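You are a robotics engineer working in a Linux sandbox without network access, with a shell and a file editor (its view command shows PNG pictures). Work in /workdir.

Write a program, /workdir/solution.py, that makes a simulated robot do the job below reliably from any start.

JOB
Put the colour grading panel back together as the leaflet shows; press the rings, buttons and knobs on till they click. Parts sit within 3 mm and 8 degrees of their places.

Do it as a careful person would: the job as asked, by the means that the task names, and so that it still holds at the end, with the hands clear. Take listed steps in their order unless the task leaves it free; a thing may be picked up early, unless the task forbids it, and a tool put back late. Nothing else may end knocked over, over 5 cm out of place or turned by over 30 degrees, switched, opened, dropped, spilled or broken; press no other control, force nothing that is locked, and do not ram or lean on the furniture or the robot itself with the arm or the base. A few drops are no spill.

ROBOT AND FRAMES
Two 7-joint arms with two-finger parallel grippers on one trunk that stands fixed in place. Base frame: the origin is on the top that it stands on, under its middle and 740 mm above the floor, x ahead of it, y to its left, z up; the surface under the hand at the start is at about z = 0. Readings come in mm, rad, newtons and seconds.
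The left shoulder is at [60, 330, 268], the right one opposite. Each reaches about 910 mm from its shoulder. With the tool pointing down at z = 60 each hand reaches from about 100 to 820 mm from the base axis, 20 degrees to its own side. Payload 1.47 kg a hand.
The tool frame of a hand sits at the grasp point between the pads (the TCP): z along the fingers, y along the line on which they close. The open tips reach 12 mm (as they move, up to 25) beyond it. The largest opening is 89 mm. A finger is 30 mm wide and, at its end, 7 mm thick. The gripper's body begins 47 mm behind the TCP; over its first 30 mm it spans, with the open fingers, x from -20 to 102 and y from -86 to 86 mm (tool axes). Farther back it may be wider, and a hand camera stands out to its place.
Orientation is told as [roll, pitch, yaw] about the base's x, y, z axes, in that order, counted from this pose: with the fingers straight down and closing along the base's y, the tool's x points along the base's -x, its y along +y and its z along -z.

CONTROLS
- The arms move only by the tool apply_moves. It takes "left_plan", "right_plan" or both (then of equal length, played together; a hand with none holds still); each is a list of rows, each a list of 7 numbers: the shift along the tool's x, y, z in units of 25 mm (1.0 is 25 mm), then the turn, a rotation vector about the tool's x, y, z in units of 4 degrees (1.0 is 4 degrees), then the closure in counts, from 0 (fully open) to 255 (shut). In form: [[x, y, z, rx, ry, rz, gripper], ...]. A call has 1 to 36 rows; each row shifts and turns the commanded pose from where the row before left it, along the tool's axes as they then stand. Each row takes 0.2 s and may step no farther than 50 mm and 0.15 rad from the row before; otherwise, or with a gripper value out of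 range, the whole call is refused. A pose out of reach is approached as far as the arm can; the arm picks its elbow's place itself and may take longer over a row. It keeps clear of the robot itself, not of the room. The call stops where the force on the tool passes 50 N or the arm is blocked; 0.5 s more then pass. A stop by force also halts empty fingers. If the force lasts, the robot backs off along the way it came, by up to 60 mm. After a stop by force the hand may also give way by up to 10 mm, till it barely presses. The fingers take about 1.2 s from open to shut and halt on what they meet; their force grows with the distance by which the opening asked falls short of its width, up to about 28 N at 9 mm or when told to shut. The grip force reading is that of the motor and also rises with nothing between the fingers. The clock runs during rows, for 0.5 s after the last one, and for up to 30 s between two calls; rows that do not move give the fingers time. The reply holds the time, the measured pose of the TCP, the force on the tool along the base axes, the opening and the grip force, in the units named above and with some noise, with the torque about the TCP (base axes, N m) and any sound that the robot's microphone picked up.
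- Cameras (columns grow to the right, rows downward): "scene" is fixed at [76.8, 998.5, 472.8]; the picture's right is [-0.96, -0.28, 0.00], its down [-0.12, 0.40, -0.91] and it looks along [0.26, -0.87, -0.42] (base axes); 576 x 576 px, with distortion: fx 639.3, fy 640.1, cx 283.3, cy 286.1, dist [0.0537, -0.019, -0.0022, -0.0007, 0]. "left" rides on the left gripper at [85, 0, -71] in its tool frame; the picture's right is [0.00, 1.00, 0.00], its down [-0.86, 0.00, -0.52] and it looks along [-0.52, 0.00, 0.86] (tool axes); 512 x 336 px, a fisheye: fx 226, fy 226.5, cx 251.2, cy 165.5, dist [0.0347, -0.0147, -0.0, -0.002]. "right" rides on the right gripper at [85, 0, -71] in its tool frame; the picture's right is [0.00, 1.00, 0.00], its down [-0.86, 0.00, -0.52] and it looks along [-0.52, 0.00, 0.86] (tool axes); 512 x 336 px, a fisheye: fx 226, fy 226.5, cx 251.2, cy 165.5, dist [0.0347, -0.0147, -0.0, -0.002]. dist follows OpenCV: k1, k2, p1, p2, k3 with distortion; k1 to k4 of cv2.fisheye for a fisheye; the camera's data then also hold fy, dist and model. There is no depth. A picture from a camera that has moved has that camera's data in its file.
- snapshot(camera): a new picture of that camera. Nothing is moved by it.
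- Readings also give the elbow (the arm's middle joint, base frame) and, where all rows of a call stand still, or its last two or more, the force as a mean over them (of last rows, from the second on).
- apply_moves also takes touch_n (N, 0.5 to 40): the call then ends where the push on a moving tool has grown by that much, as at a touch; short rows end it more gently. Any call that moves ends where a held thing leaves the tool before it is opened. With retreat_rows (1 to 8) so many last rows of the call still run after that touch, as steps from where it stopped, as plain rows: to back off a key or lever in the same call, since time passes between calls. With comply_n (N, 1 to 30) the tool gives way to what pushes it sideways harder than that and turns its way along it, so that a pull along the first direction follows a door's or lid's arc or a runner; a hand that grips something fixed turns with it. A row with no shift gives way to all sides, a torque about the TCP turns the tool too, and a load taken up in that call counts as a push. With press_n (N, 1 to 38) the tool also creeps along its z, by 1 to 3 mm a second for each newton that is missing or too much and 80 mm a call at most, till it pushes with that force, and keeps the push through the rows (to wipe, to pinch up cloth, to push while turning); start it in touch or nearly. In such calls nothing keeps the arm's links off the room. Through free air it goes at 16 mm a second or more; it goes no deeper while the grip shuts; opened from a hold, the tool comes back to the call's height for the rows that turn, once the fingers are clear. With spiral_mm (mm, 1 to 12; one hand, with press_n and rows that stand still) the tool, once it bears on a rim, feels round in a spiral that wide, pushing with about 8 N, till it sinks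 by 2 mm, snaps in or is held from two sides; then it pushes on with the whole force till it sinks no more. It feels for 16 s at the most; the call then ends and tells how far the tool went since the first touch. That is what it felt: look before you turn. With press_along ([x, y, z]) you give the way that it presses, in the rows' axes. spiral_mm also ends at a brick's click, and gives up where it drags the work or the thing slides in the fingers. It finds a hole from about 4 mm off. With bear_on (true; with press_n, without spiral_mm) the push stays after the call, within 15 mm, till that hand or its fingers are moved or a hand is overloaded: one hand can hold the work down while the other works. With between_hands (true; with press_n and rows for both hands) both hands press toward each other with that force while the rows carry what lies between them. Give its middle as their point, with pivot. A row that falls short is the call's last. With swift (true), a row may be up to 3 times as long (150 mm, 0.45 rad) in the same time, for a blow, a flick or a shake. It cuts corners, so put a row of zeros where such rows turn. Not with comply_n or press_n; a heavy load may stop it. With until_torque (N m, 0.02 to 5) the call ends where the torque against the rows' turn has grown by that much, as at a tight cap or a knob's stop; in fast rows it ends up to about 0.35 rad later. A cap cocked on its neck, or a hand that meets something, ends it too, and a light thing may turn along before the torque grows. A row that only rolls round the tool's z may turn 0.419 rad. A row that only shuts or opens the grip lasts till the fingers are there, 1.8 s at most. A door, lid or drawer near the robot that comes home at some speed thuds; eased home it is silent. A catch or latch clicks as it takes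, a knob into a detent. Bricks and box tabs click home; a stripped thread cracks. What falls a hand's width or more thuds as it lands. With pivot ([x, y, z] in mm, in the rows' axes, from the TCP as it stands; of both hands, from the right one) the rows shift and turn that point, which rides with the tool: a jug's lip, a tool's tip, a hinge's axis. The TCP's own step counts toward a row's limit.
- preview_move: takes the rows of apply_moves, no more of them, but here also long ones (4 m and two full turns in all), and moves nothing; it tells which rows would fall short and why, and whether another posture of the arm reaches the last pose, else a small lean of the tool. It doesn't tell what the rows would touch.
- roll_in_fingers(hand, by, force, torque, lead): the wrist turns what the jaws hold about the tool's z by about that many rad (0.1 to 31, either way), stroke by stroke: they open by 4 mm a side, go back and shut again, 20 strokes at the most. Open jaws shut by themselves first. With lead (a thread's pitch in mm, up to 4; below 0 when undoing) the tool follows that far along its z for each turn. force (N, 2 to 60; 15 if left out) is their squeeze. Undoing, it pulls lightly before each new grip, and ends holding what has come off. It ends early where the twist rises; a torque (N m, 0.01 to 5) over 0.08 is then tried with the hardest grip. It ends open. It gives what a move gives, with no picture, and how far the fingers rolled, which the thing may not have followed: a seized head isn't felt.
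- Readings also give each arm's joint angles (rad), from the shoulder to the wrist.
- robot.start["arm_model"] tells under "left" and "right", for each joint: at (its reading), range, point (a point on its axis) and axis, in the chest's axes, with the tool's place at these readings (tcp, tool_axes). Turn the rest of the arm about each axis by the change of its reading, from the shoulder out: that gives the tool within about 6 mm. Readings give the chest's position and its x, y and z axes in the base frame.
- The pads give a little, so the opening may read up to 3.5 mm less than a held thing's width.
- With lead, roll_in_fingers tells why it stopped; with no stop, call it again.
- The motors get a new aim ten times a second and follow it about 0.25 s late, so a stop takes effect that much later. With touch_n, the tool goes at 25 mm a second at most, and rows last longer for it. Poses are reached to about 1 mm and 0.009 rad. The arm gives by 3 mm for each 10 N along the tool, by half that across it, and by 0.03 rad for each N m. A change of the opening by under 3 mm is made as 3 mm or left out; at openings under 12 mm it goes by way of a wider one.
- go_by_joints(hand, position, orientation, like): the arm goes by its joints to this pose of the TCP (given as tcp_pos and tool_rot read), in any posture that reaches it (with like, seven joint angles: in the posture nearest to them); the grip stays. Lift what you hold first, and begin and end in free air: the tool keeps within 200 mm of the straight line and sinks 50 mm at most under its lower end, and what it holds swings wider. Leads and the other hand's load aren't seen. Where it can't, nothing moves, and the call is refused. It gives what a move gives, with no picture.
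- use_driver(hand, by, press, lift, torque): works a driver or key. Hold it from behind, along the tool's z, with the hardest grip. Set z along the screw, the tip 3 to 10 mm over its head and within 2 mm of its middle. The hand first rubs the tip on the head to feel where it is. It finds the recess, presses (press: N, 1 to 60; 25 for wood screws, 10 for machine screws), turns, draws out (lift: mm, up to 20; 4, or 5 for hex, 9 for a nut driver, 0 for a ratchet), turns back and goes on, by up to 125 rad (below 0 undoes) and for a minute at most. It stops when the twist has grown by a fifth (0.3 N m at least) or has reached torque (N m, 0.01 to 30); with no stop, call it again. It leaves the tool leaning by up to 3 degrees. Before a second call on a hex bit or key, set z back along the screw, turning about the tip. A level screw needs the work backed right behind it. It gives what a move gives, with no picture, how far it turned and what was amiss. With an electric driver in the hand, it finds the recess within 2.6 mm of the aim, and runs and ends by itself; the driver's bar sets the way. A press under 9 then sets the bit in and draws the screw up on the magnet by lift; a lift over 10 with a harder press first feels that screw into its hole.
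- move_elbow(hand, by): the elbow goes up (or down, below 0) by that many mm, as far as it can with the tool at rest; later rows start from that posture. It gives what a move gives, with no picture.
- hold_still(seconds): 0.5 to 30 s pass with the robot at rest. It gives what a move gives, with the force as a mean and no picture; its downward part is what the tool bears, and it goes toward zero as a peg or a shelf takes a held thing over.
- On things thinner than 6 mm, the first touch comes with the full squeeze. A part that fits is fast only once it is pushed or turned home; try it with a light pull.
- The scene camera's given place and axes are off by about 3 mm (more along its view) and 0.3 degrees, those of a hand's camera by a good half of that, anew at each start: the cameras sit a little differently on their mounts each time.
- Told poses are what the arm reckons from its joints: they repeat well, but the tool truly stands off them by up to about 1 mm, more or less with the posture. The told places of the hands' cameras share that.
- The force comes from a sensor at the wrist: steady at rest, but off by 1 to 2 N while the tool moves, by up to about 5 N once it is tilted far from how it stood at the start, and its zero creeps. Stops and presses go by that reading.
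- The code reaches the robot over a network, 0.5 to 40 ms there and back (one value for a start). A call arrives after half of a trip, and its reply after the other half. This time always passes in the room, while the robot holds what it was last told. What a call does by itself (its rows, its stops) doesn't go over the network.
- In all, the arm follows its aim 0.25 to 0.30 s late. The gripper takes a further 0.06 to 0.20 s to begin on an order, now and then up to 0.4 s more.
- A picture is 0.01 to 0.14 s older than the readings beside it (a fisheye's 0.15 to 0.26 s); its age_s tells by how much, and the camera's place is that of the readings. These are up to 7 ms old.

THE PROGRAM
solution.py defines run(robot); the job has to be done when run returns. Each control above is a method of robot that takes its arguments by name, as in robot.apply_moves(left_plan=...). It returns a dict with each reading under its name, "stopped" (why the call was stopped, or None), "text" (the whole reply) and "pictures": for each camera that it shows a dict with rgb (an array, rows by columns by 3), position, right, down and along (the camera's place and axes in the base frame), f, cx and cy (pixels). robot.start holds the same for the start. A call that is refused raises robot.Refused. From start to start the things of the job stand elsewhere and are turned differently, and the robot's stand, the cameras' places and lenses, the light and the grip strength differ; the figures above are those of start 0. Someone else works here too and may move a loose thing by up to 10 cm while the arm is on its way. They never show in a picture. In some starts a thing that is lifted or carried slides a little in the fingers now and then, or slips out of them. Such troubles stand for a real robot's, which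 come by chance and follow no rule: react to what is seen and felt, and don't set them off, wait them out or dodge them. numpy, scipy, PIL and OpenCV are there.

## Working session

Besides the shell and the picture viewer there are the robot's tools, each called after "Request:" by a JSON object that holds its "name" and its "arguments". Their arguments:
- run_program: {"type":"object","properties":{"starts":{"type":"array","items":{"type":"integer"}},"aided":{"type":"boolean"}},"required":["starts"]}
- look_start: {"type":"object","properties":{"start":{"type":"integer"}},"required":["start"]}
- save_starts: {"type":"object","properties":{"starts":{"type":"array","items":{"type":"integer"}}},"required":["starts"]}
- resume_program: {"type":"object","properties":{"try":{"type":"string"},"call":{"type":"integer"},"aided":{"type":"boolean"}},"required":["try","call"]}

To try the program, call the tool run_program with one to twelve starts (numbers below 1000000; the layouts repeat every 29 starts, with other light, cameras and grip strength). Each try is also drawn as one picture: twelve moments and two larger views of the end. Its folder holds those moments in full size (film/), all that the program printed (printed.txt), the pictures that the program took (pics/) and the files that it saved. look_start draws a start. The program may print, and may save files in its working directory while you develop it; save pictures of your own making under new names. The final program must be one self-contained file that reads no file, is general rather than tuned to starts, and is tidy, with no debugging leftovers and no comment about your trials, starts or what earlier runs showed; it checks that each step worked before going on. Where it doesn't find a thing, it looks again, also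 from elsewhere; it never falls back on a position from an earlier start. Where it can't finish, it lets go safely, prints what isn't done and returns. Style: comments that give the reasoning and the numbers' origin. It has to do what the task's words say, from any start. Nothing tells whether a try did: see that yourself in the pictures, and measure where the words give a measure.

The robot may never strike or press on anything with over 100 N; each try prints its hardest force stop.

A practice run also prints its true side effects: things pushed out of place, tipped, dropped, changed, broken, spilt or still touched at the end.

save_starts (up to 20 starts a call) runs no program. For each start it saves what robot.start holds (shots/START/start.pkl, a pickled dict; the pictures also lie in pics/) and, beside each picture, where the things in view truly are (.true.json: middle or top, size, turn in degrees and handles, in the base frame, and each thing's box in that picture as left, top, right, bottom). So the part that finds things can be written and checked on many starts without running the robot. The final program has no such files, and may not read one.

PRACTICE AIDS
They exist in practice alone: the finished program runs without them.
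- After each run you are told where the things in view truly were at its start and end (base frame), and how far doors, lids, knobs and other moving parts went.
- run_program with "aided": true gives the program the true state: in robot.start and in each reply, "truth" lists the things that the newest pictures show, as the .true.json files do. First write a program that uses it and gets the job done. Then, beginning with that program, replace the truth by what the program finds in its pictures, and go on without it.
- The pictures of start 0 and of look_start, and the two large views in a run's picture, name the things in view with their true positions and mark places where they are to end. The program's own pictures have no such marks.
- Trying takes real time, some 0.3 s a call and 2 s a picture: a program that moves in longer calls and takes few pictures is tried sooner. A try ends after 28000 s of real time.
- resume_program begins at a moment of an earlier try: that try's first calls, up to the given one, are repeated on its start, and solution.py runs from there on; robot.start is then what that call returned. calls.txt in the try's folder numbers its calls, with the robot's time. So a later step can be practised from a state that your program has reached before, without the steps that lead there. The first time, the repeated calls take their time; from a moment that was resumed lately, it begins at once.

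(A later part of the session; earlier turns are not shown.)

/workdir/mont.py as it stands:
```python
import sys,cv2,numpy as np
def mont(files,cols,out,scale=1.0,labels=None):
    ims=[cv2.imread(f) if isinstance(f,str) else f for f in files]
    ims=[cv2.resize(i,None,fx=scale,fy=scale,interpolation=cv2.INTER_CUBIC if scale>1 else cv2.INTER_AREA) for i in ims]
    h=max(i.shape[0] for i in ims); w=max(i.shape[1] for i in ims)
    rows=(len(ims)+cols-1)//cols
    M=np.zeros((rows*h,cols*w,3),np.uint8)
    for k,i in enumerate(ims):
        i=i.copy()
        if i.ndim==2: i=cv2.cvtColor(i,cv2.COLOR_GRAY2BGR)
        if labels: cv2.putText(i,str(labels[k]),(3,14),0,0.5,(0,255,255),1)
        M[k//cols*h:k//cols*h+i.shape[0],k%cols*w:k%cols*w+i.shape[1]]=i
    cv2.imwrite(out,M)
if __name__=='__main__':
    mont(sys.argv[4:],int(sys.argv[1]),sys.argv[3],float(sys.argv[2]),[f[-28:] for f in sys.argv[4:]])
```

View /workdir/v/a.png

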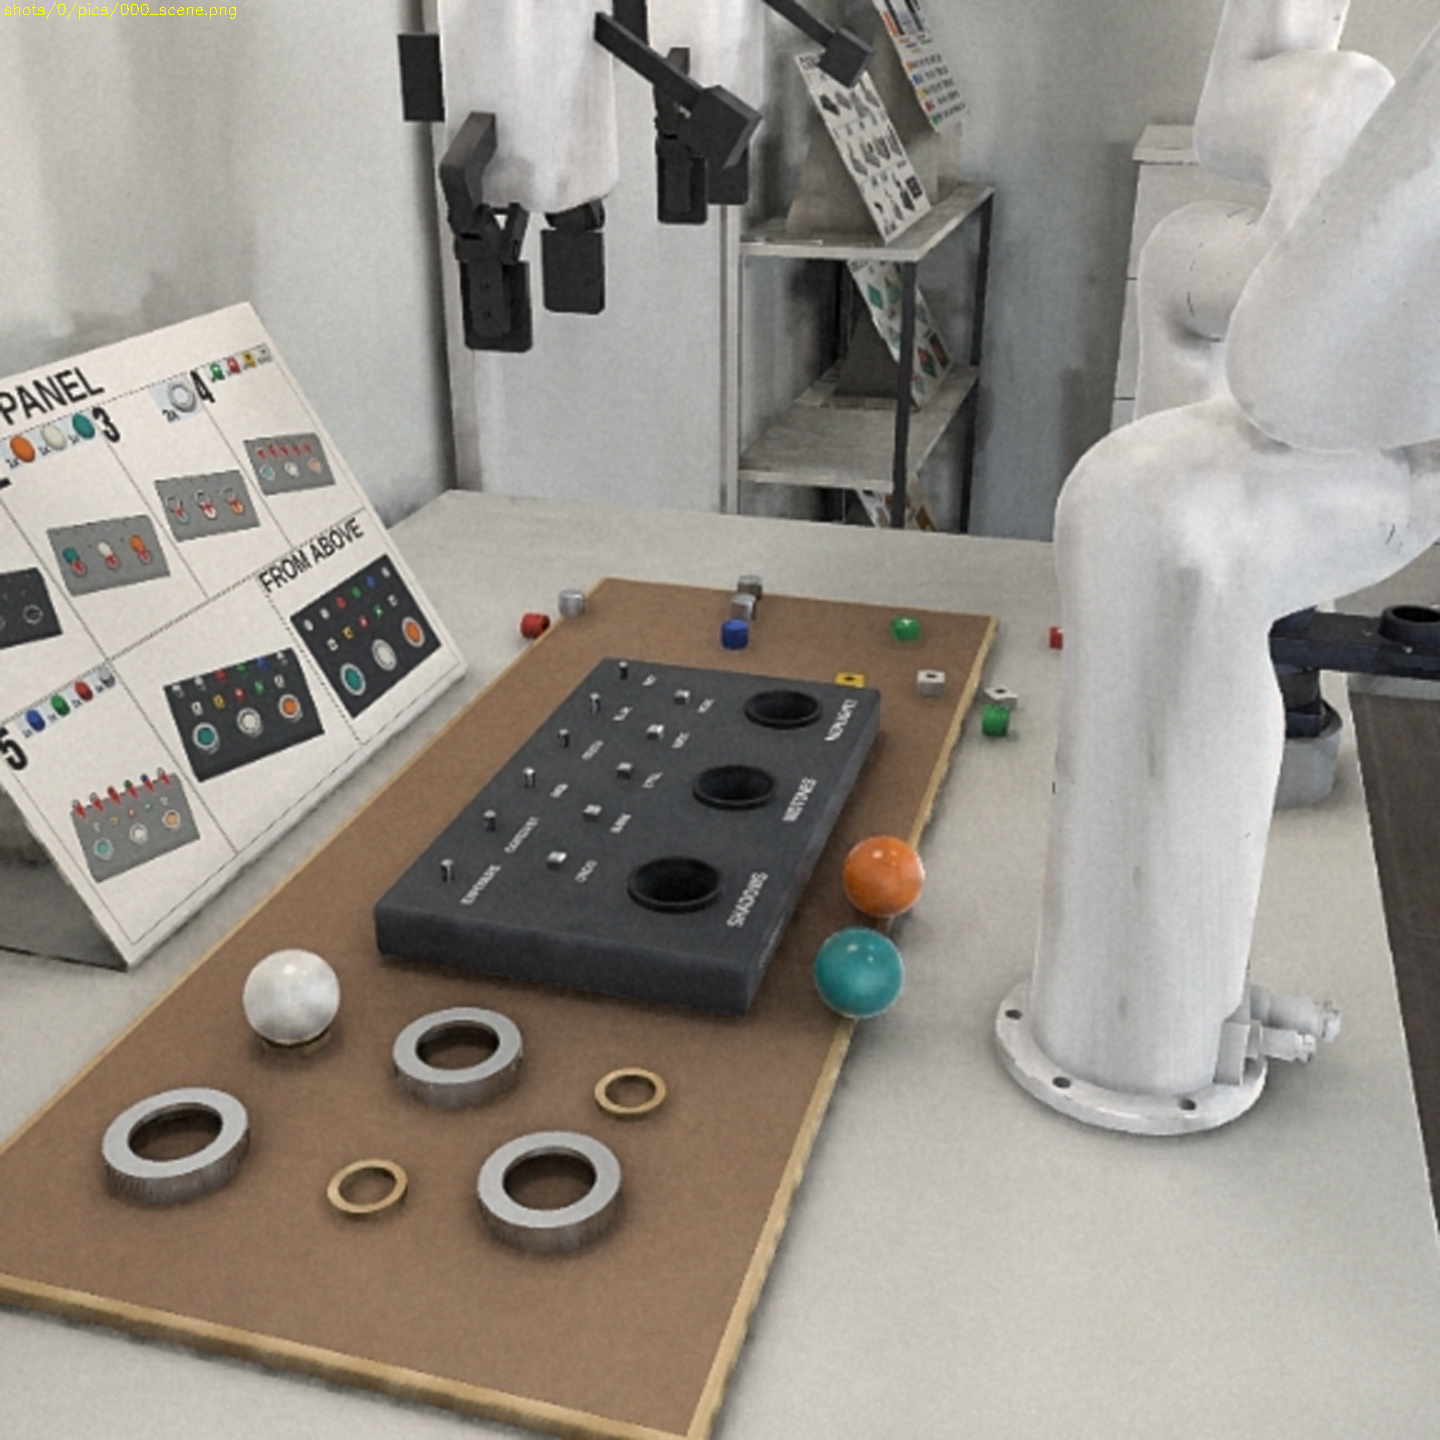

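View /workdir/v/b.png

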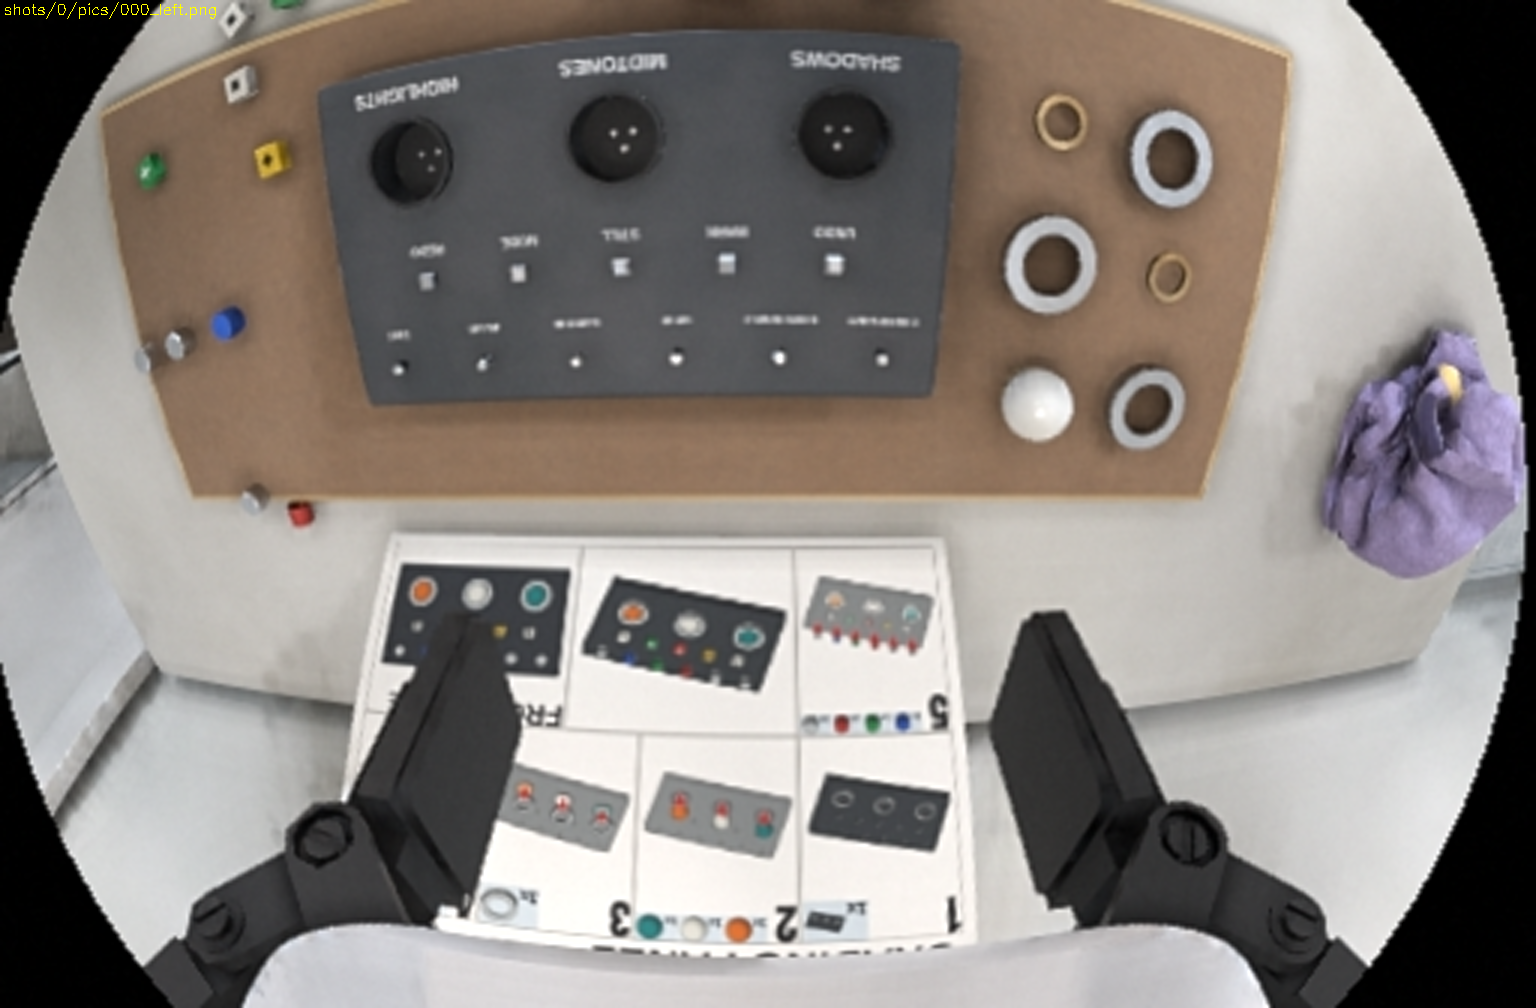

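View /workdir/v/c.png

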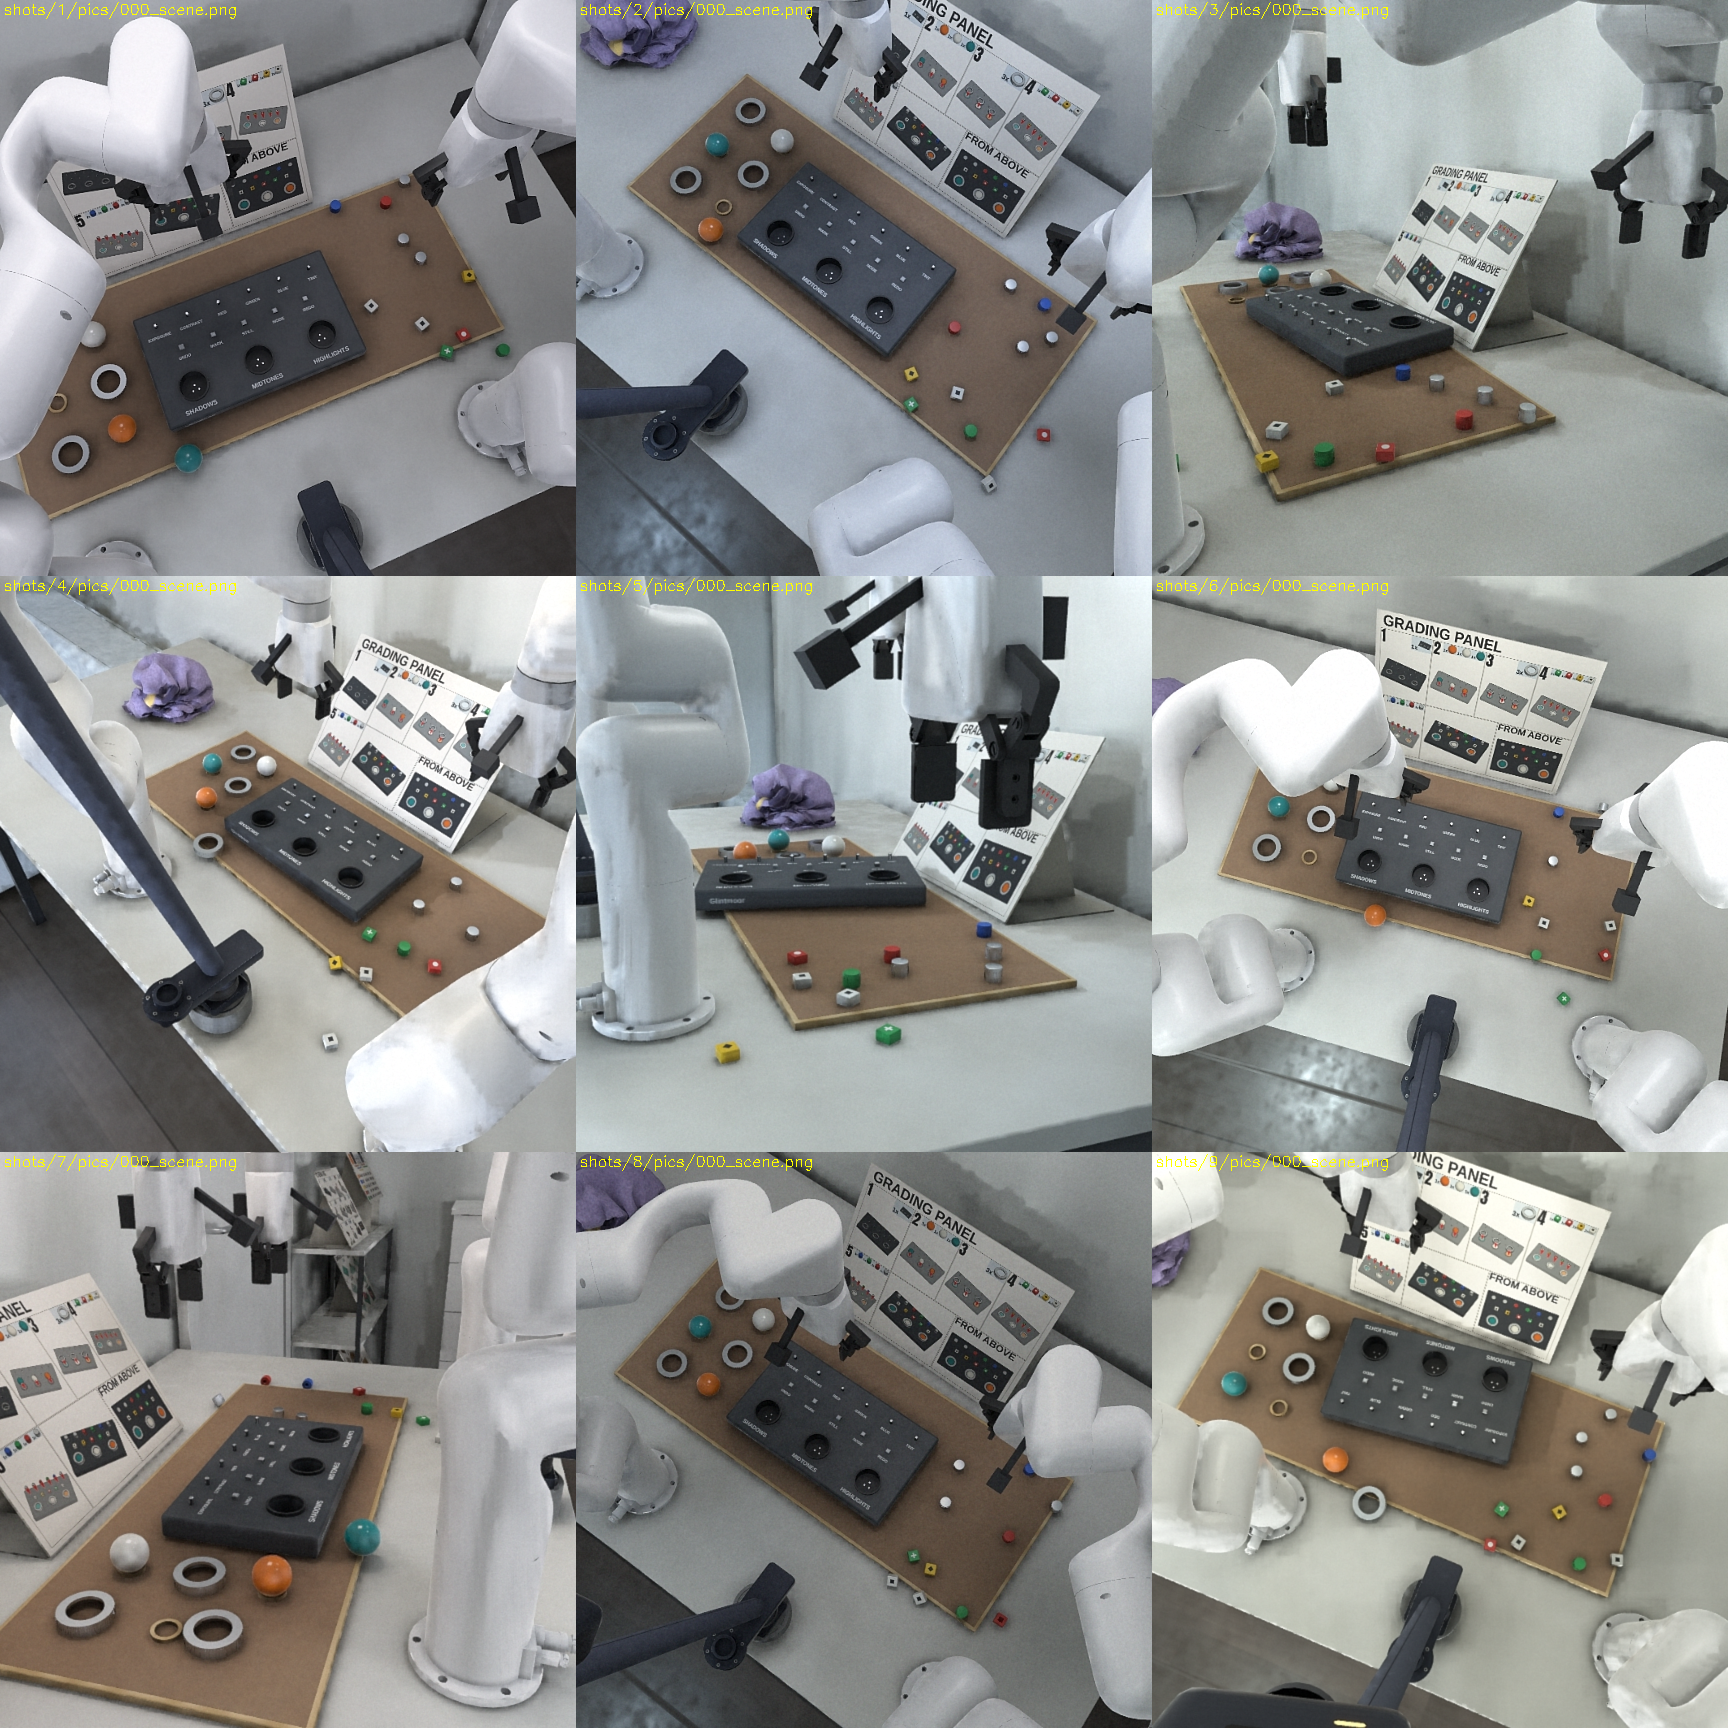

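```bash
cd /workdir; python3 mont.py 4 0.85 v/c.png shots/{10,11,12,13,14,15,16,17,18,19,20,21}/pics/000_scene.png;  python3 mont.py 4 0.85 v/d.png shots/{22,23,24,25,26,27,28}/pics/000_scene.png
cat > tr.py <<'E'
import json,glob
def truth(s):
    out=[]
    for f in sorted(glob.glob(f'/workdir/shots/{s}/pics/000_*.true.json')):
        for t in json.load(open(f))['things']:
            if not any(o['name']==t['name'] and o['centre']==t['centre'] for o in out): out.append(t)
    return out
if __name__=='__main__':
  for s in range(29):
    T=truth(s)
    print(s,len(T),' | '.join(f"{''.join(w[:2] for w in t['name'].replace('panel ','').split())} {int(t['centre'][0])},{int(t['centre'][1])},{int(t['centre'][2])}"+(f" T{t['tilt']}" if t['tilt'] else '')+(f" y{t['yaw']}" if 'grad' in t['name'] else '') for t in sorted(T,key=lambda t:t['name'].split()[::-1])))
E
python3 tr.py
```

```text
0 16 rebu 138,-194,6 | whbu 219,-53,16 | yebu 274,-32,16 | blkn 378,-99,19 | grkn 167,-15,10 T90 | rekn 540,-91,10 T90 | sikn 387,-156,19 | sikn 523,-129,19 | sikn 394,-202,19 | grpa 340,200,33 y-90.0 | trri 285,518,17 | trri 360,445,17 | trri 450,535,17 | ortr 196,252,32 | tetr 190,347,32 | whtr 445,445,33
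1 16 rebu 207,-344,16 | whbu 314,-219,16 | yebu 300,-404,16 | blkn 516,-240,19 | grkn 158,-397,9 | rekn 488,-330,19 | sikn 407,-326,19 | sikn 363,-339,19 | sikn 515,-381,19 | grpa 340,0,33 y-90.0 | trri 270,335,17 | trri 360,245,17 | trri 450,351,17 | ortr 275,245,33 | tetr 190,162,32 | whtr 445,245,33
2 16 rebu 305,-454,6 | whbu 184,-427,11 T39 | yebu 245,-223,16 | blkn 491,-330,19 | grkn 231,-356,19 | rekn 357,-232,19 | sikn 447,-372,19 | sikn 483,-263,19 | sikn 402,-343,19 | grpa 340,0,33 y-90.0 | trri 270,335,17 | trri 360,245,17 | trri 462,345,17 | ortr 223,222,32 | tetr 360,335,33 | whtr 445,245,33
3 16 rebu 308,-309,16 | whbu 218,-209,16 | yebu 193,-268,16 | blkn 410,-135,19 | grkn 248,-287,19 | rekn 416,-291,19 | sikn 435,-187,19 | sikn 492,-311,19 | sikn 473,-247,19 | grpa 403,89,33 y101.0 | trri 284,428,17 | trri 360,345,17 | trri 435,445,17 | ortr 63,234,22 T92 | tetr 360,435,33 | whtr 445,345,33
4 16 rebu 296,-188,16 | whbu 81,-161,6 | yebu 184,-74,13 T37 | blkn 463,-278,10 T90 | grkn 285,-133,19 | rekn 418,-296,10 T90 | sikn 395,-191,19 | sikn 376,-92,19 | sikn 471,-104,19 | grpa 360,139,33 y-87.0 | trri 198,290,17 | trri 360,395,17 | trri 450,485,17 | ortr 275,395,33 | tetr 360,485,33 | whtr 445,395,33
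5 16 rebu 237,-258,16 | whbu 223,-330,16 | yebu 116,-451,6 | blkn 501,-248,19 | grkn 276,-349,19 | rekn 348,-294,19 | sikn 473,-324,19 | sikn 341,-336,19 | sikn 437,-387,19 | grpa 339,40,33 y-15.0 | trri 270,335,17 | trri 360,245,17 | trri 450,335,17 | ortr 275,245,33 | tetr 360,335,33 | whtr 445,245,33
6 16 rebu 236,-294,16 | whbu 267,-162,16 | yebu 303,-123,16 | blkn 507,-142,19 | grkn 200,-160,19 | rekn 480,-262,19 | sikn 398,-152,19 | sikn 545,-234,10 T90 | sikn 471,-199,19 | grpa 340,100,33 y-90.0 | trri 270,435,17 | trri 360,345,17 | trri 450,435,17 | ortr 191,173,32 | tetr 360,435,33 | whtr 445,345,33
7 16 rebu 286,-362,16 | whbu 298,-151,16 | yebu 201,-266,16 | blkn 399,-397,10 T90 | grkn 256,-266,19 | rekn 489,-395,10 T90 | sikn 542,-254,13 T33 | sikn 360,-187,19 | sikn 407,-202,19 | grpa 340,50,33 y-90.0 | trri 311,381,17 | trri 360,295,17 | trri 450,385,17 | ortr 275,295,33 | tetr 192,191,32 | whtr 445,295,33
8 16 rebu 235,-344,6 T180 | whbu 183,-209,12 T34 | yebu 234,-196,16 | blkn 495,-241,19 | grkn 204,-282,19 | rekn 365,-277,19 | sikn 424,-131,19 | sikn 350,-150,19 | sikn 463,-317,19 | grpa 340,100,33 y-90.0 | trri 270,435,17 | trri 360,345,17 | trri 450,435,17 | ortr 275,345,33 | tetr 360,435,33 | whtr 445,345,33
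9 16 rebu 136,-54,16 | whbu 158,-98,16 | yebu 234,-146,16 | blkn 392,-262,19 | grkn 162,-205,19 | rekn 284,-214,19 | sikn 440,-175,19 | sikn 377,-140,19 | sikn 314,-151,19 | grpa 359,152,33 y97.0 | trri 126,168,14 T15 | trri 311,393,17 | trri 403,482,17 | ortr 171,252,32 | tetr 234,484,32 | whtr 396,392,33
10 16 rebu 303,-206,16 | whbu 199,-23,16 | yebu 183,-73,12 T37 | blkn 337,-119,19 | grkn 172,-140,10 T90 | rekn 514,-48,19 | sikn 442,-38,19 | sikn 415,-81,19 | sikn 509,-115,19 | grpa 411,196,33 y83.0 | trri 222,323,17 | trri 360,445,17 | trri 450,535,17 | ortr 197,426,32 | tetr 360,535,33 | whtr 445,445,33
11 16 rebu 162,-128,6 | whbu 275,-302,16 | yebu 117,-136,6 | blkn 516,-134,19 | grkn 166,-233,9 | rekn 437,-306,19 | sikn 378,-345,10 T90 | sikn 494,-187,19 | sikn 341,-313,19 | grpa 335,133,32 y0.0 | trri 270,435,17 | trri 360,345,17 | trri 450,435,17 | ortr 246,312,32 | tetr 360,435,33 | whtr 445,345,33
12 16 rebu 199,-269,16 | whbu 250,-307,16 | yebu 281,-143,16 | blkn 378,-262,19 | grkn 307,-283,19 | rekn 395,-174,19 | sikn 527,-235,19 | sikn 373,-120,19 | sikn 512,-298,19 | grpa 353,86,33 y-87.0 | trri 281,447,17 | trri 360,345,17 | trri 450,435,17 | ortr 190,230,32 | tetr 360,435,33 | whtr 445,345,33
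13 16 rebu 138,-230,6 | whbu 184,-293,13 T36 | yebu 224,-305,16 | blkn 505,-167,19 | grkn 274,-231,19 | rekn 477,-250,19 | sikn 505,-309,19 | sikn 423,-193,19 | sikn 370,-261,19 | grpa 340,100,33 y-90.0 | trri 270,435,17 | trri 360,345,17 | trri 453,423,17 | ortr 275,345,33 | tetr 360,435,33 | whtr 445,345,33
14 16 rebu 219,-382,16 | whbu 296,-328,16 | yebu 154,-462,6 | blkn 331,-234,19 | grkn 175,-402,9 | rekn 506,-242,19 | sikn 393,-257,19 | sikn 357,-402,19 | sikn 460,-357,19 | grpa 340,0,33 y-90.0 | trri 286,324,17 | trri 360,245,17 | trri 404,351,17 | ortr 275,245,33 | tetr 208,229,32 | whtr 445,245,33
15 16 rebu 239,-121,16 | whbu 316,-239,10 T90 | yebu 66,-149,6 | blkn 373,-178,19 | grkn 252,-83,19 | rekn 505,-70,19 | sikn 517,-120,19 | sikn 474,-176,19 | sikn 444,-129,19 | grpa 340,200,33 y-90.0 | trri 270,535,17 | trri 360,445,17 | trri 459,549,17 | ortr 275,445,33 | tetr 360,535,33 | whtr 445,445,33
16 16 rebu 155,-208,16 | whbu 223,-200,16 | yebu 238,-280,16 | blkn 299,-285,19 | grkn 164,-341,9 | rekn 424,-165,19 | sikn 373,-319,19 | sikn 440,-283,19 | sikn 279,-152,19 | grpa 290,100,33 y-90.0 | trri 220,435,17 | trri 310,345,17 | trri 400,435,17 | ortr 209,315,32 | tetr 310,435,33 | whtr 395,345,33
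17 16 rebu 265,-171,16 | whbu 242,-304,16 | yebu 305,-206,16 | blkn 499,-272,19 | grkn 165,-118,10 T90 | rekn 387,-275,19 | sikn 466,-121,19 | sikn 337,-344,10 T90 | sikn 508,-171,19 | grpa 340,100,33 y-90.0 | trri 270,435,17 | trri 360,345,17 | trri 443,448,17 | ortr 275,345,33 | tetr 360,435,33 | whtr 445,345,33
18 16 rebu 136,-199,6 | whbu 185,-330,10 T33 | yebu 219,-274,16 | blkn 446,-233,19 | grkn 270,-351,9 | rekn 527,-139,19 | sikn 480,-154,19 | sikn 522,-223,19 | sikn 368,-231,19 | grpa 340,100,33 y-90.0 | trri 270,435,17 | trri 360,345,17 | trri 183,232,15 T17 | ortr 237,324,32 | tetr 360,435,33 | whtr 445,345,33
19 16 rebu 99,-500,6 | whbu 297,-486,16 | yebu 253,-568,6 | blkn 406,-499,19 | grkn 173,-418,9 | rekn 510,-398,19 | sikn 484,-505,19 | sikn 382,-394,19 | sikn 458,-365,19 | grpa 339,-53,33 y-176.0 | trri 270,235,17 | trri 360,145,17 | trri 434,253,17 | ortr 215,130,32 | tetr 360,235,33 | whtr 445,145,33
20 16 rebu 192,-459,16 | whbu 210,-340,16 | yebu 249,-427,16 | blkn 359,-451,19 | grkn 229,-490,10 T90 | rekn 381,-301,19 | sikn 512,-333,19 | sikn 496,-375,19 | sikn 446,-279,19 | grpa 340,-50,33 y-90.0 | trri 270,285,17 | trri 360,195,17 | trri 427,305,17 | ortr 254,171,32 | tetr 360,285,33 | whtr 445,195,33
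21 16 rebu 249,-391,16 | whbu 119,-243,6 | yebu 228,-308,16 | blkn 435,-310,19 | grkn 210,-396,19 | rekn 552,-267,10 T90 | sikn 484,-387,19 | sikn 390,-222,19 | sikn 350,-390,19 | grpa 338,2,33 y-90.0 | trri 282,332,17 | trri 359,247,17 | trri 449,337,17 | ortr 235,227,32 | tetr 359,337,33 | whtr 444,247,33
22 16 rebu 222,-366,16 | whbu 204,-151,16 | yebu 286,-252,16 | blkn 456,-173,19 | grkn 174,-288,9 | rekn 414,-204,19 | sikn 340,-367,19 | sikn 502,-194,19 | sikn 405,-302,19 | grpa 340,50,33 y-90.0 | trri 270,385,17 | trri 360,295,17 | trri 438,385,17 | ortr 191,117,32 | tetr 194,263,32 | whtr 445,295,33
23 16 rebu 218,-362,16 | whbu 275,-457,6 | yebu 202,-310,16 | blkn 461,-376,19 | grkn 312,-390,19 | rekn 495,-246,19 | sikn 351,-400,19 | sikn 397,-355,19 | sikn 553,-337,10 T90 | grpa 340,0,33 y-90.0 | trri 270,335,17 | trri 360,245,17 | trri 450,335,17 | ortr 211,220,32 | tetr 360,335,33 | whtr 445,245,33
24 16 rebu 309,-329,12 T37 | whbu 251,-291,16 | yebu 82,-146,6 | blkn 508,-172,19 | grkn 297,-179,19 | rekn 383,-137,19 | sikn 466,-308,19 | sikn 496,-126,19 | sikn 385,-187,19 | grpa 340,100,33 y-90.0 | trri 270,435,17 | trri 360,345,17 | trri 457,454,17 | ortr 192,264,32 | tetr 360,435,33 | whtr 445,345,33
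25 16 rebu 193,-240,16 | whbu 204,-279,16 | yebu 247,-212,16 | blkn 461,-146,19 | grkn 313,-300,19 | rekn 543,-172,10 T90 | sikn 438,-236,19 | sikn 514,-254,19 | sikn 521,-291,19 | grpa 411,83,33 y-90.0 | trri 270,435,17 | trri 360,345,17 | trri 420,428,17 | ortr 236,328,32 | tetr 211,245,32 | whtr 445,345,33
26 16 rebu 301,-431,10 T33 | whbu 199,-353,16 | yebu 156,-262,6 | blkn 494,-296,19 | grkn 160,-395,9 | rekn 342,-247,19 | sikn 545,-267,10 T90 | sikn 345,-439,10 T90 | sikn 424,-347,19 | grpa 340,0,33 y-90.0 | trri 270,335,17 | trri 360,245,17 | trri 450,335,17 | ortr 222,216,32 | tetr 360,335,33 | whtr 445,245,33
27 16 rebu 292,-149,16 | whbu 72,-105,6 | yebu 161,-218,6 | blkn 445,-23,19 | grkn 178,-57,9 | rekn 330,-6,19 | sikn 367,-174,19 | sikn 491,-116,19 | sikn 523,-76,19 | grpa 340,200,33 y-90.0 | trri 270,535,17 | trri 360,445,17 | trri 454,547,17 | ortr 195,308,32 | tetr 225,433,32 | whtr 445,445,33
28 16 rebu 103,-218,6 | whbu 214,-263,16 | yebu 256,-366,6 | blkn 419,-292,19 | grkn 210,-197,19 | rekn 522,-140,19 | sikn 388,-252,19 | sikn 475,-315,19 | sikn 354,-314,19 | grpa 340,100,33 y-90.0 | trri 270,435,17 | trri 360,345,17 | trri 450,435,17 | ortr 197,303,32 | tetr 360,435,33 | whtr 445,345,33
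```

View /workdir/v/c.png

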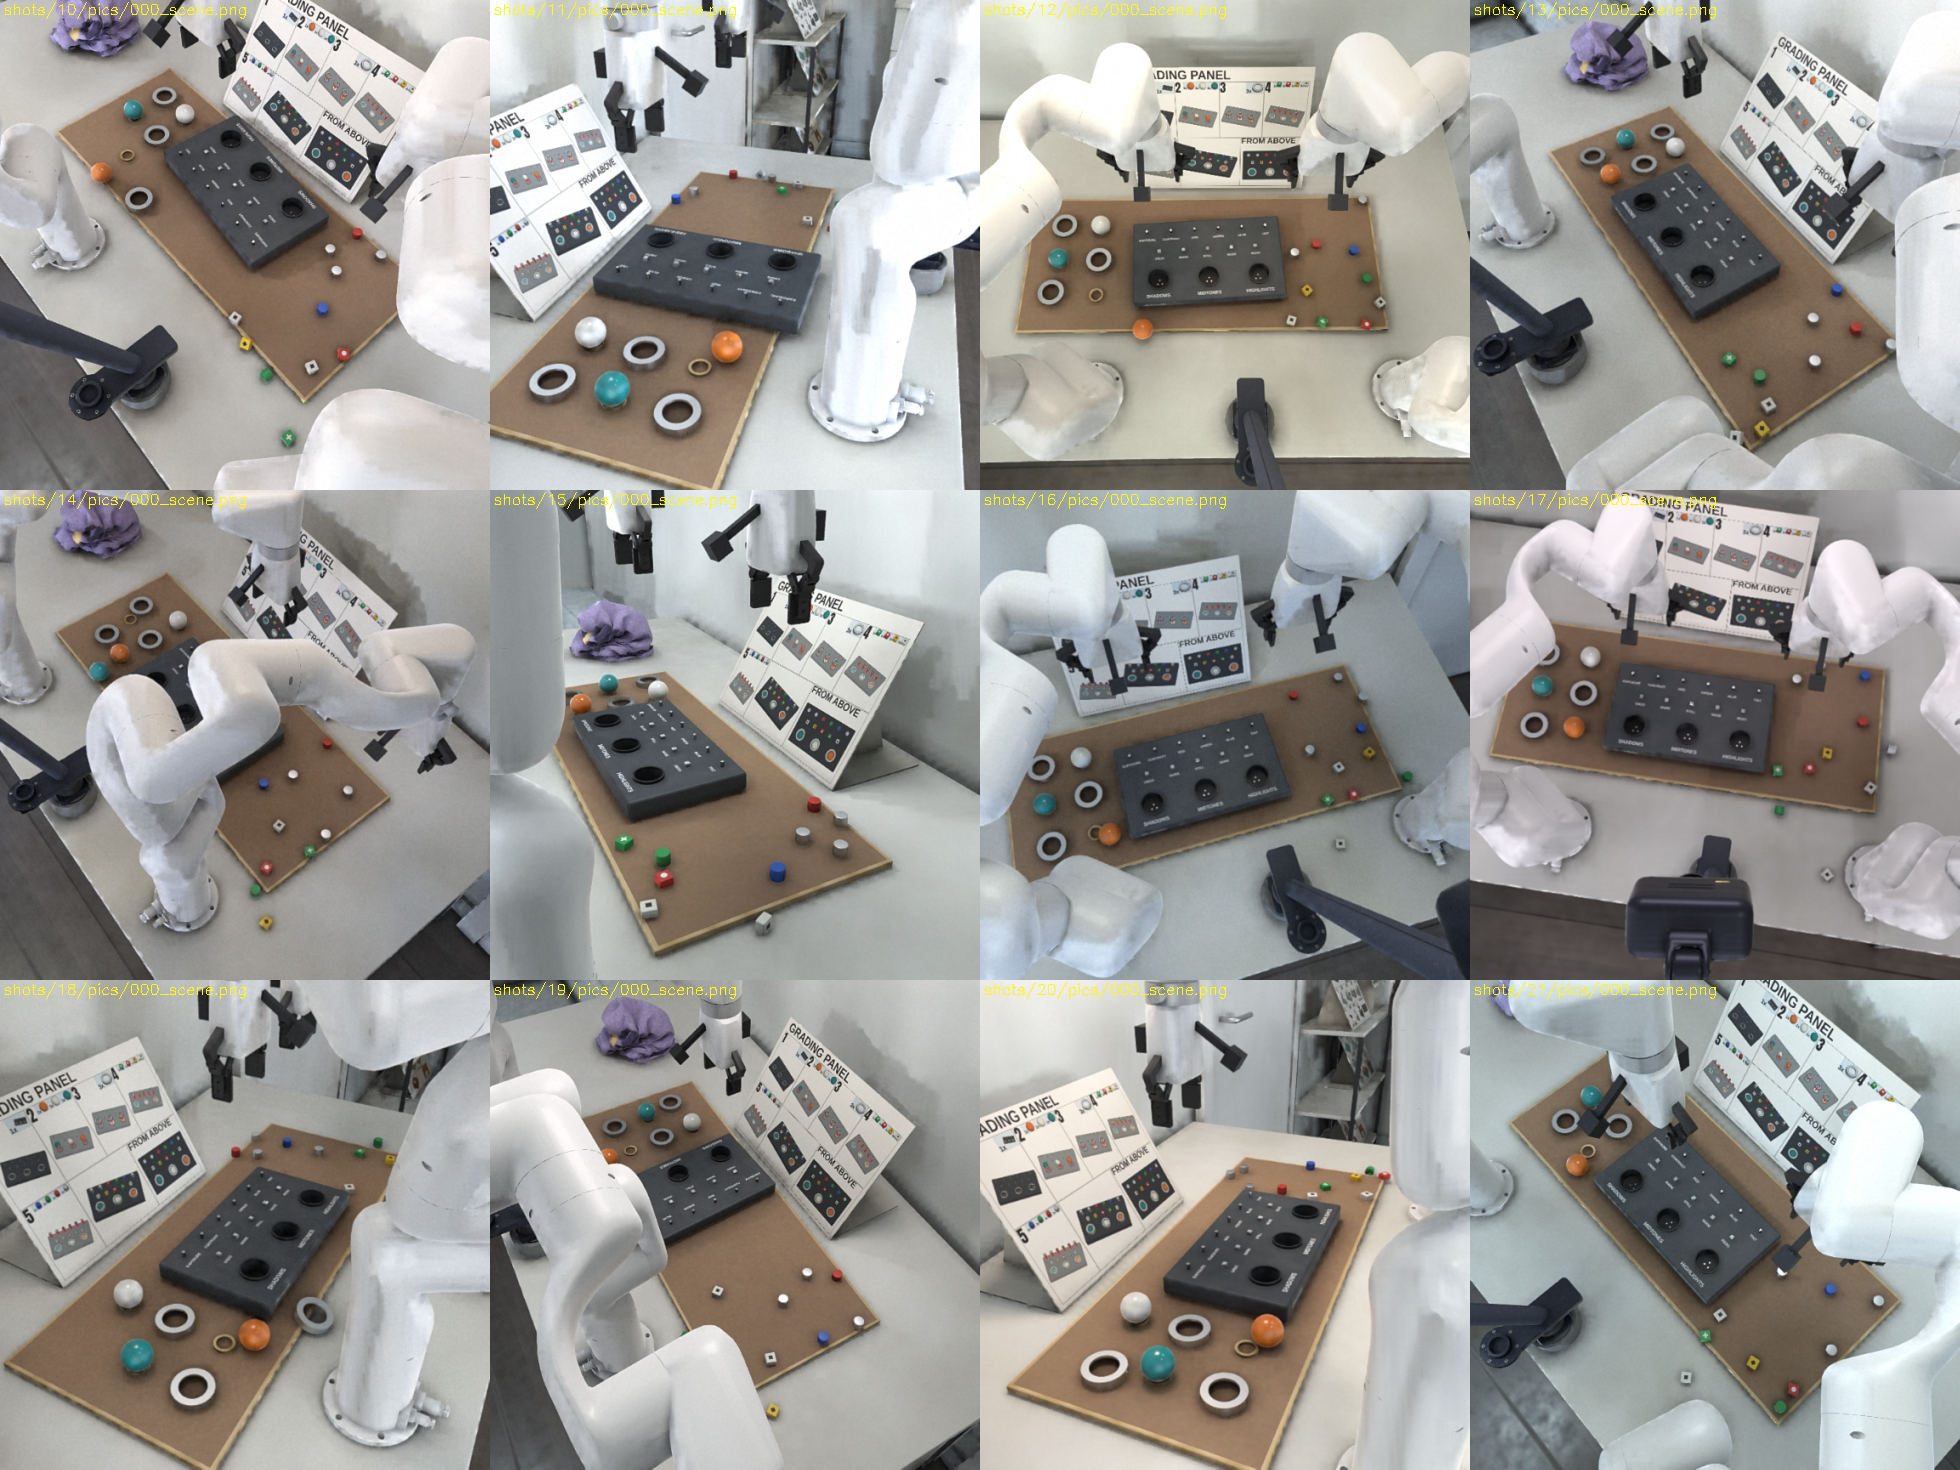

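View /workdir/v/d.png

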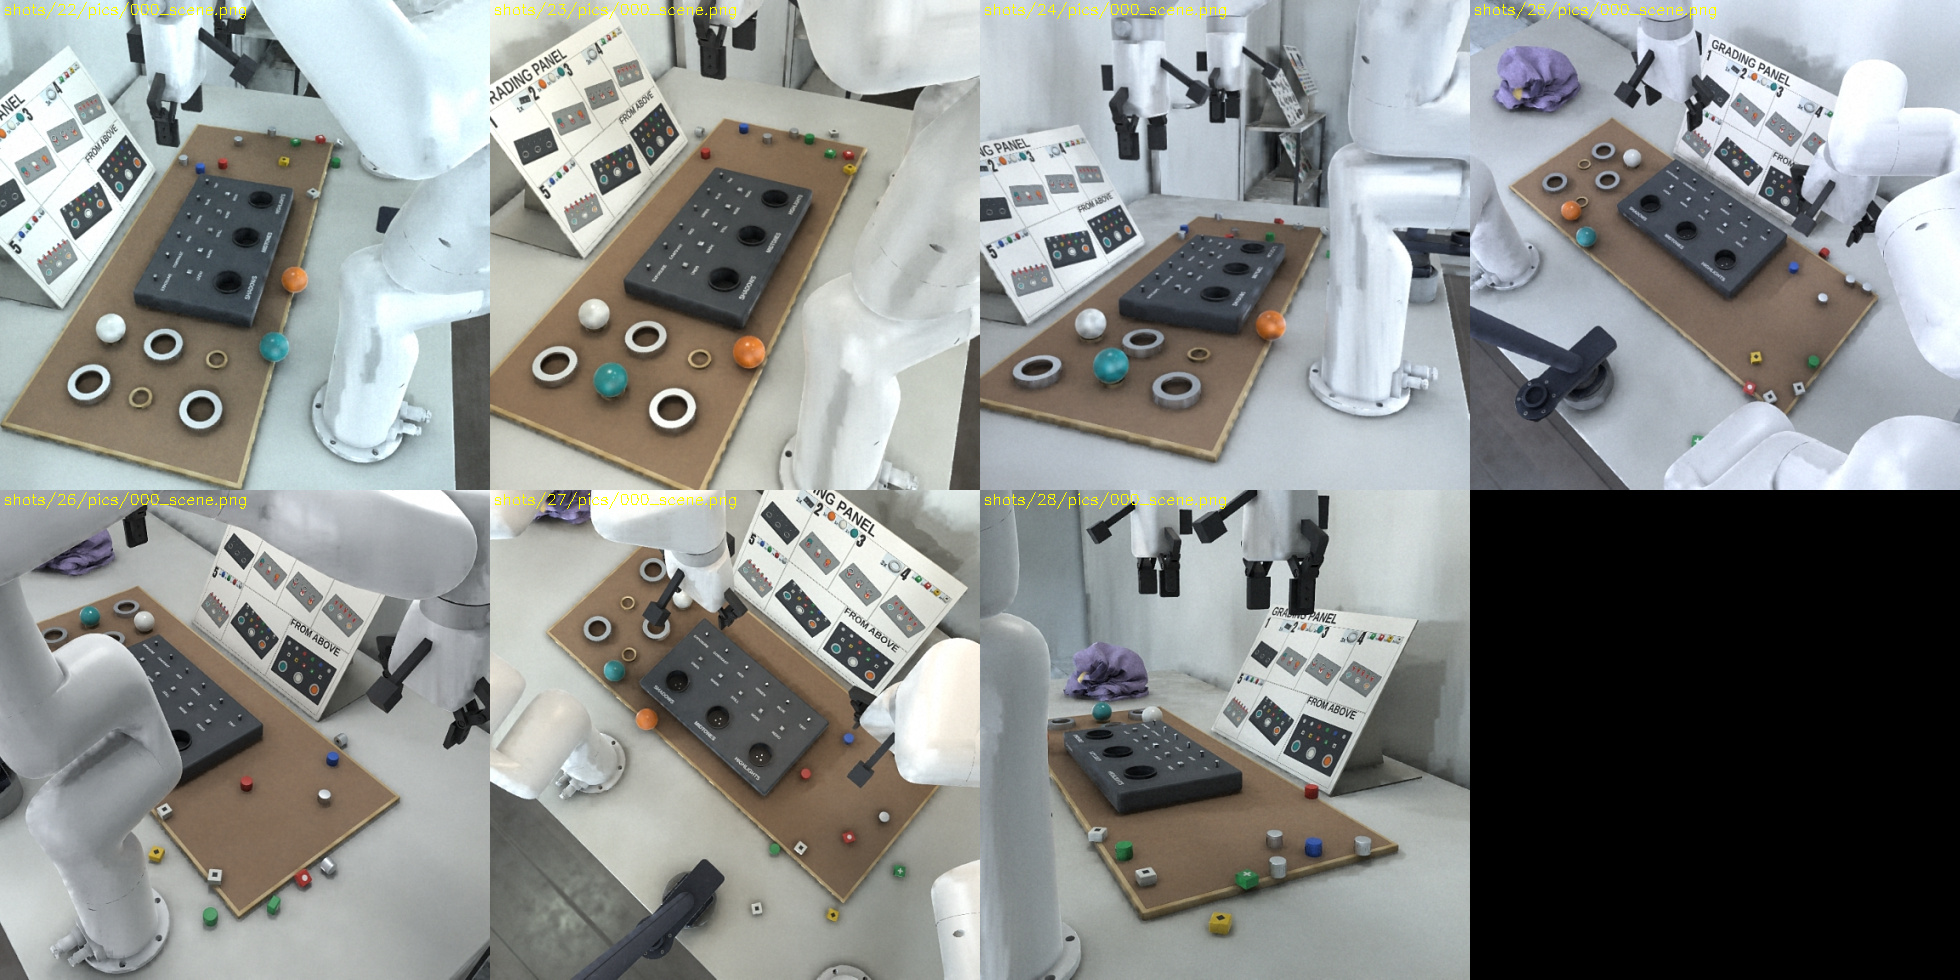

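```bash
cd /workdir; mkdir -p x; cat > x/base.py <<'E'
import numpy as np, cv2, time, pickle, os
from scipy.spatial.transform import Rotation as Rot
R0=np.diag([-1.,1,-1])
def Rof(rpy): return Rot.from_euler('xyz',rpy).as_matrix()@R0
def Rd(r,p,y): return Rof(np.radians([r,p,y]))
class B:
    def __init__(s,robot):
        s.r=robot; s.last=dict(robot.start); s.g={'left':0,'right':0}; s.n=0
    def pose(s,h): return np.array(s.last[h+'_tcp_pos']),Rof(s.last[h+'_tool_rot'])
    def rows(s,h,p1,R1=None,g=None,step=45,n=None):
        p,R=s.pose(h)
        if R1 is None: R1=R
        if g is not None: s.g[h]=g
        rv=Rot.from_matrix(R.T@R1).as_rotvec(); d=np.array(p1)-p
        n=n or max(1,int(np.ceil(max(np.linalg.norm(d)/step,np.linalg.norm(rv)/0.14))))
        out=[]
        for i in range(n):
            Ri=R@Rot.from_rotvec(rv*i/n).as_matrix()
            out.append([float(v) for v in list(Ri.T@d/n/25)+list(np.degrees(rv)/n/4)]+[s.g[h]])
        return out
    def call(s,name,show=True,**k):
        t=time.time(); r=getattr(s.r,name)(**k); s.last.update(r)
        if show=='all': print(name,r['text'])
        elif show:
            h='left' if ('left_plan' in k or k.get('hand')=='left') else 'right'
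            extra=[l for l in r['text'].split('\n') if not l.startswith(('left_','right_','chest','clock'))]
            print(name,h,'t',r.get('clock'),r.get(h+'_tcp_pos'),r.get(h+'_tool_rot'),'F',r.get(h+'_ft_force'),'w',r.get(h+'_grip_width'),r.get(h+'_grip_force'),r['stopped'],extra,list(r.get('pictures',{})),'%.1fs'%(time.time()-t))
        return r
    def go(s,h,p1,R1=None,g=None,step=45,n=None,hold=0,show=True,**k):
        rows=s.rows(h,p1,R1,g,step,n)+[[0,0,0,0,0,0,s.g[h]]]*hold
        return s.call('apply_moves',show,**{h+'_plan':rows},**k)
    def grip(s,h,g,n=1,**k):
        s.g[h]=g
        return s.call('apply_moves',**{h+'_plan':[[0,0,0,0,0,0,g]]*n},**k)
    def snap(s,c,name=None):
        t=time.time(); r=s.r.snapshot(camera=c); p=r['pictures'][c]; rgb=np.array(p['rgb'])
        s.n+=1; name=name or f'p{s.n:02d}'
        cv2.imwrite(name+'.png',rgb[...,::-1])
        d={k:p[k] for k in p}; d['rgb']=rgb; d['read']={k:v for k,v in s.last.items() if k not in('pictures','arm_model')}
        pickle.dump(d,open(name+'.pkl','wb'))
        return d
E
cat > x/e1.py <<'E'
def run(robot):
    b=B(robot)
    print([a for a in dir(robot) if not a.startswith('_')], os.getcwd())
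    r=b.go('left',[450,130,200],Rd(0,-30,0),show='all'); print(r.keys())
    print(robot.snapshot(camera='left')['text'])
    b.snap('left','leaf1')
    b.go('left',[520,110,130],Rd(0,-30,0)); b.snap('left','leaf2')
    b.go('left',[560,110,240],Rd(0,-30,0)); b.snap('left','leaf3')
    b.go('left',[560,270,240],Rd(0,-30,0)); b.snap('left','leaf4')
    b.go('left',[520,270,130],Rd(0,-30,0)); b.snap('left','leaf5')
    b.go('left',[420,280,100],Rd(0,0,0)); b.snap('left','pan1')
    b.go('left',[330,310,100],Rd(0,0,0)); b.snap('left','pan2')
    b.go('left',[400,445,70],Rd(0,0,0)); b.snap('left','ring')
    b.go('right',[400,-130,70],Rd(0,0,0)); b.snap('right','kn1')
    b.go('right',[540,-105,60],Rd(0,0,0)); b.snap('right','kn2')
    b.go('right',[260,-30,65],Rd(0,0,0)); b.snap('right','bu1')
    for g in (50,100,150,200,255):
        b.grip('right',g); b.snap('right',f'g{g}')
    r=robot.preview_move(right_plan=b.rows('right',[420,380,80],Rd(0,0,0),n=4)); print(r)
    r=robot.preview_move(right_plan=b.rows('right',[150,-300,40],Rd(0,0,0),n=4)); print(r)
E
cat x/base.py x/e1.py > solution.py
```

```text
(no output)
```

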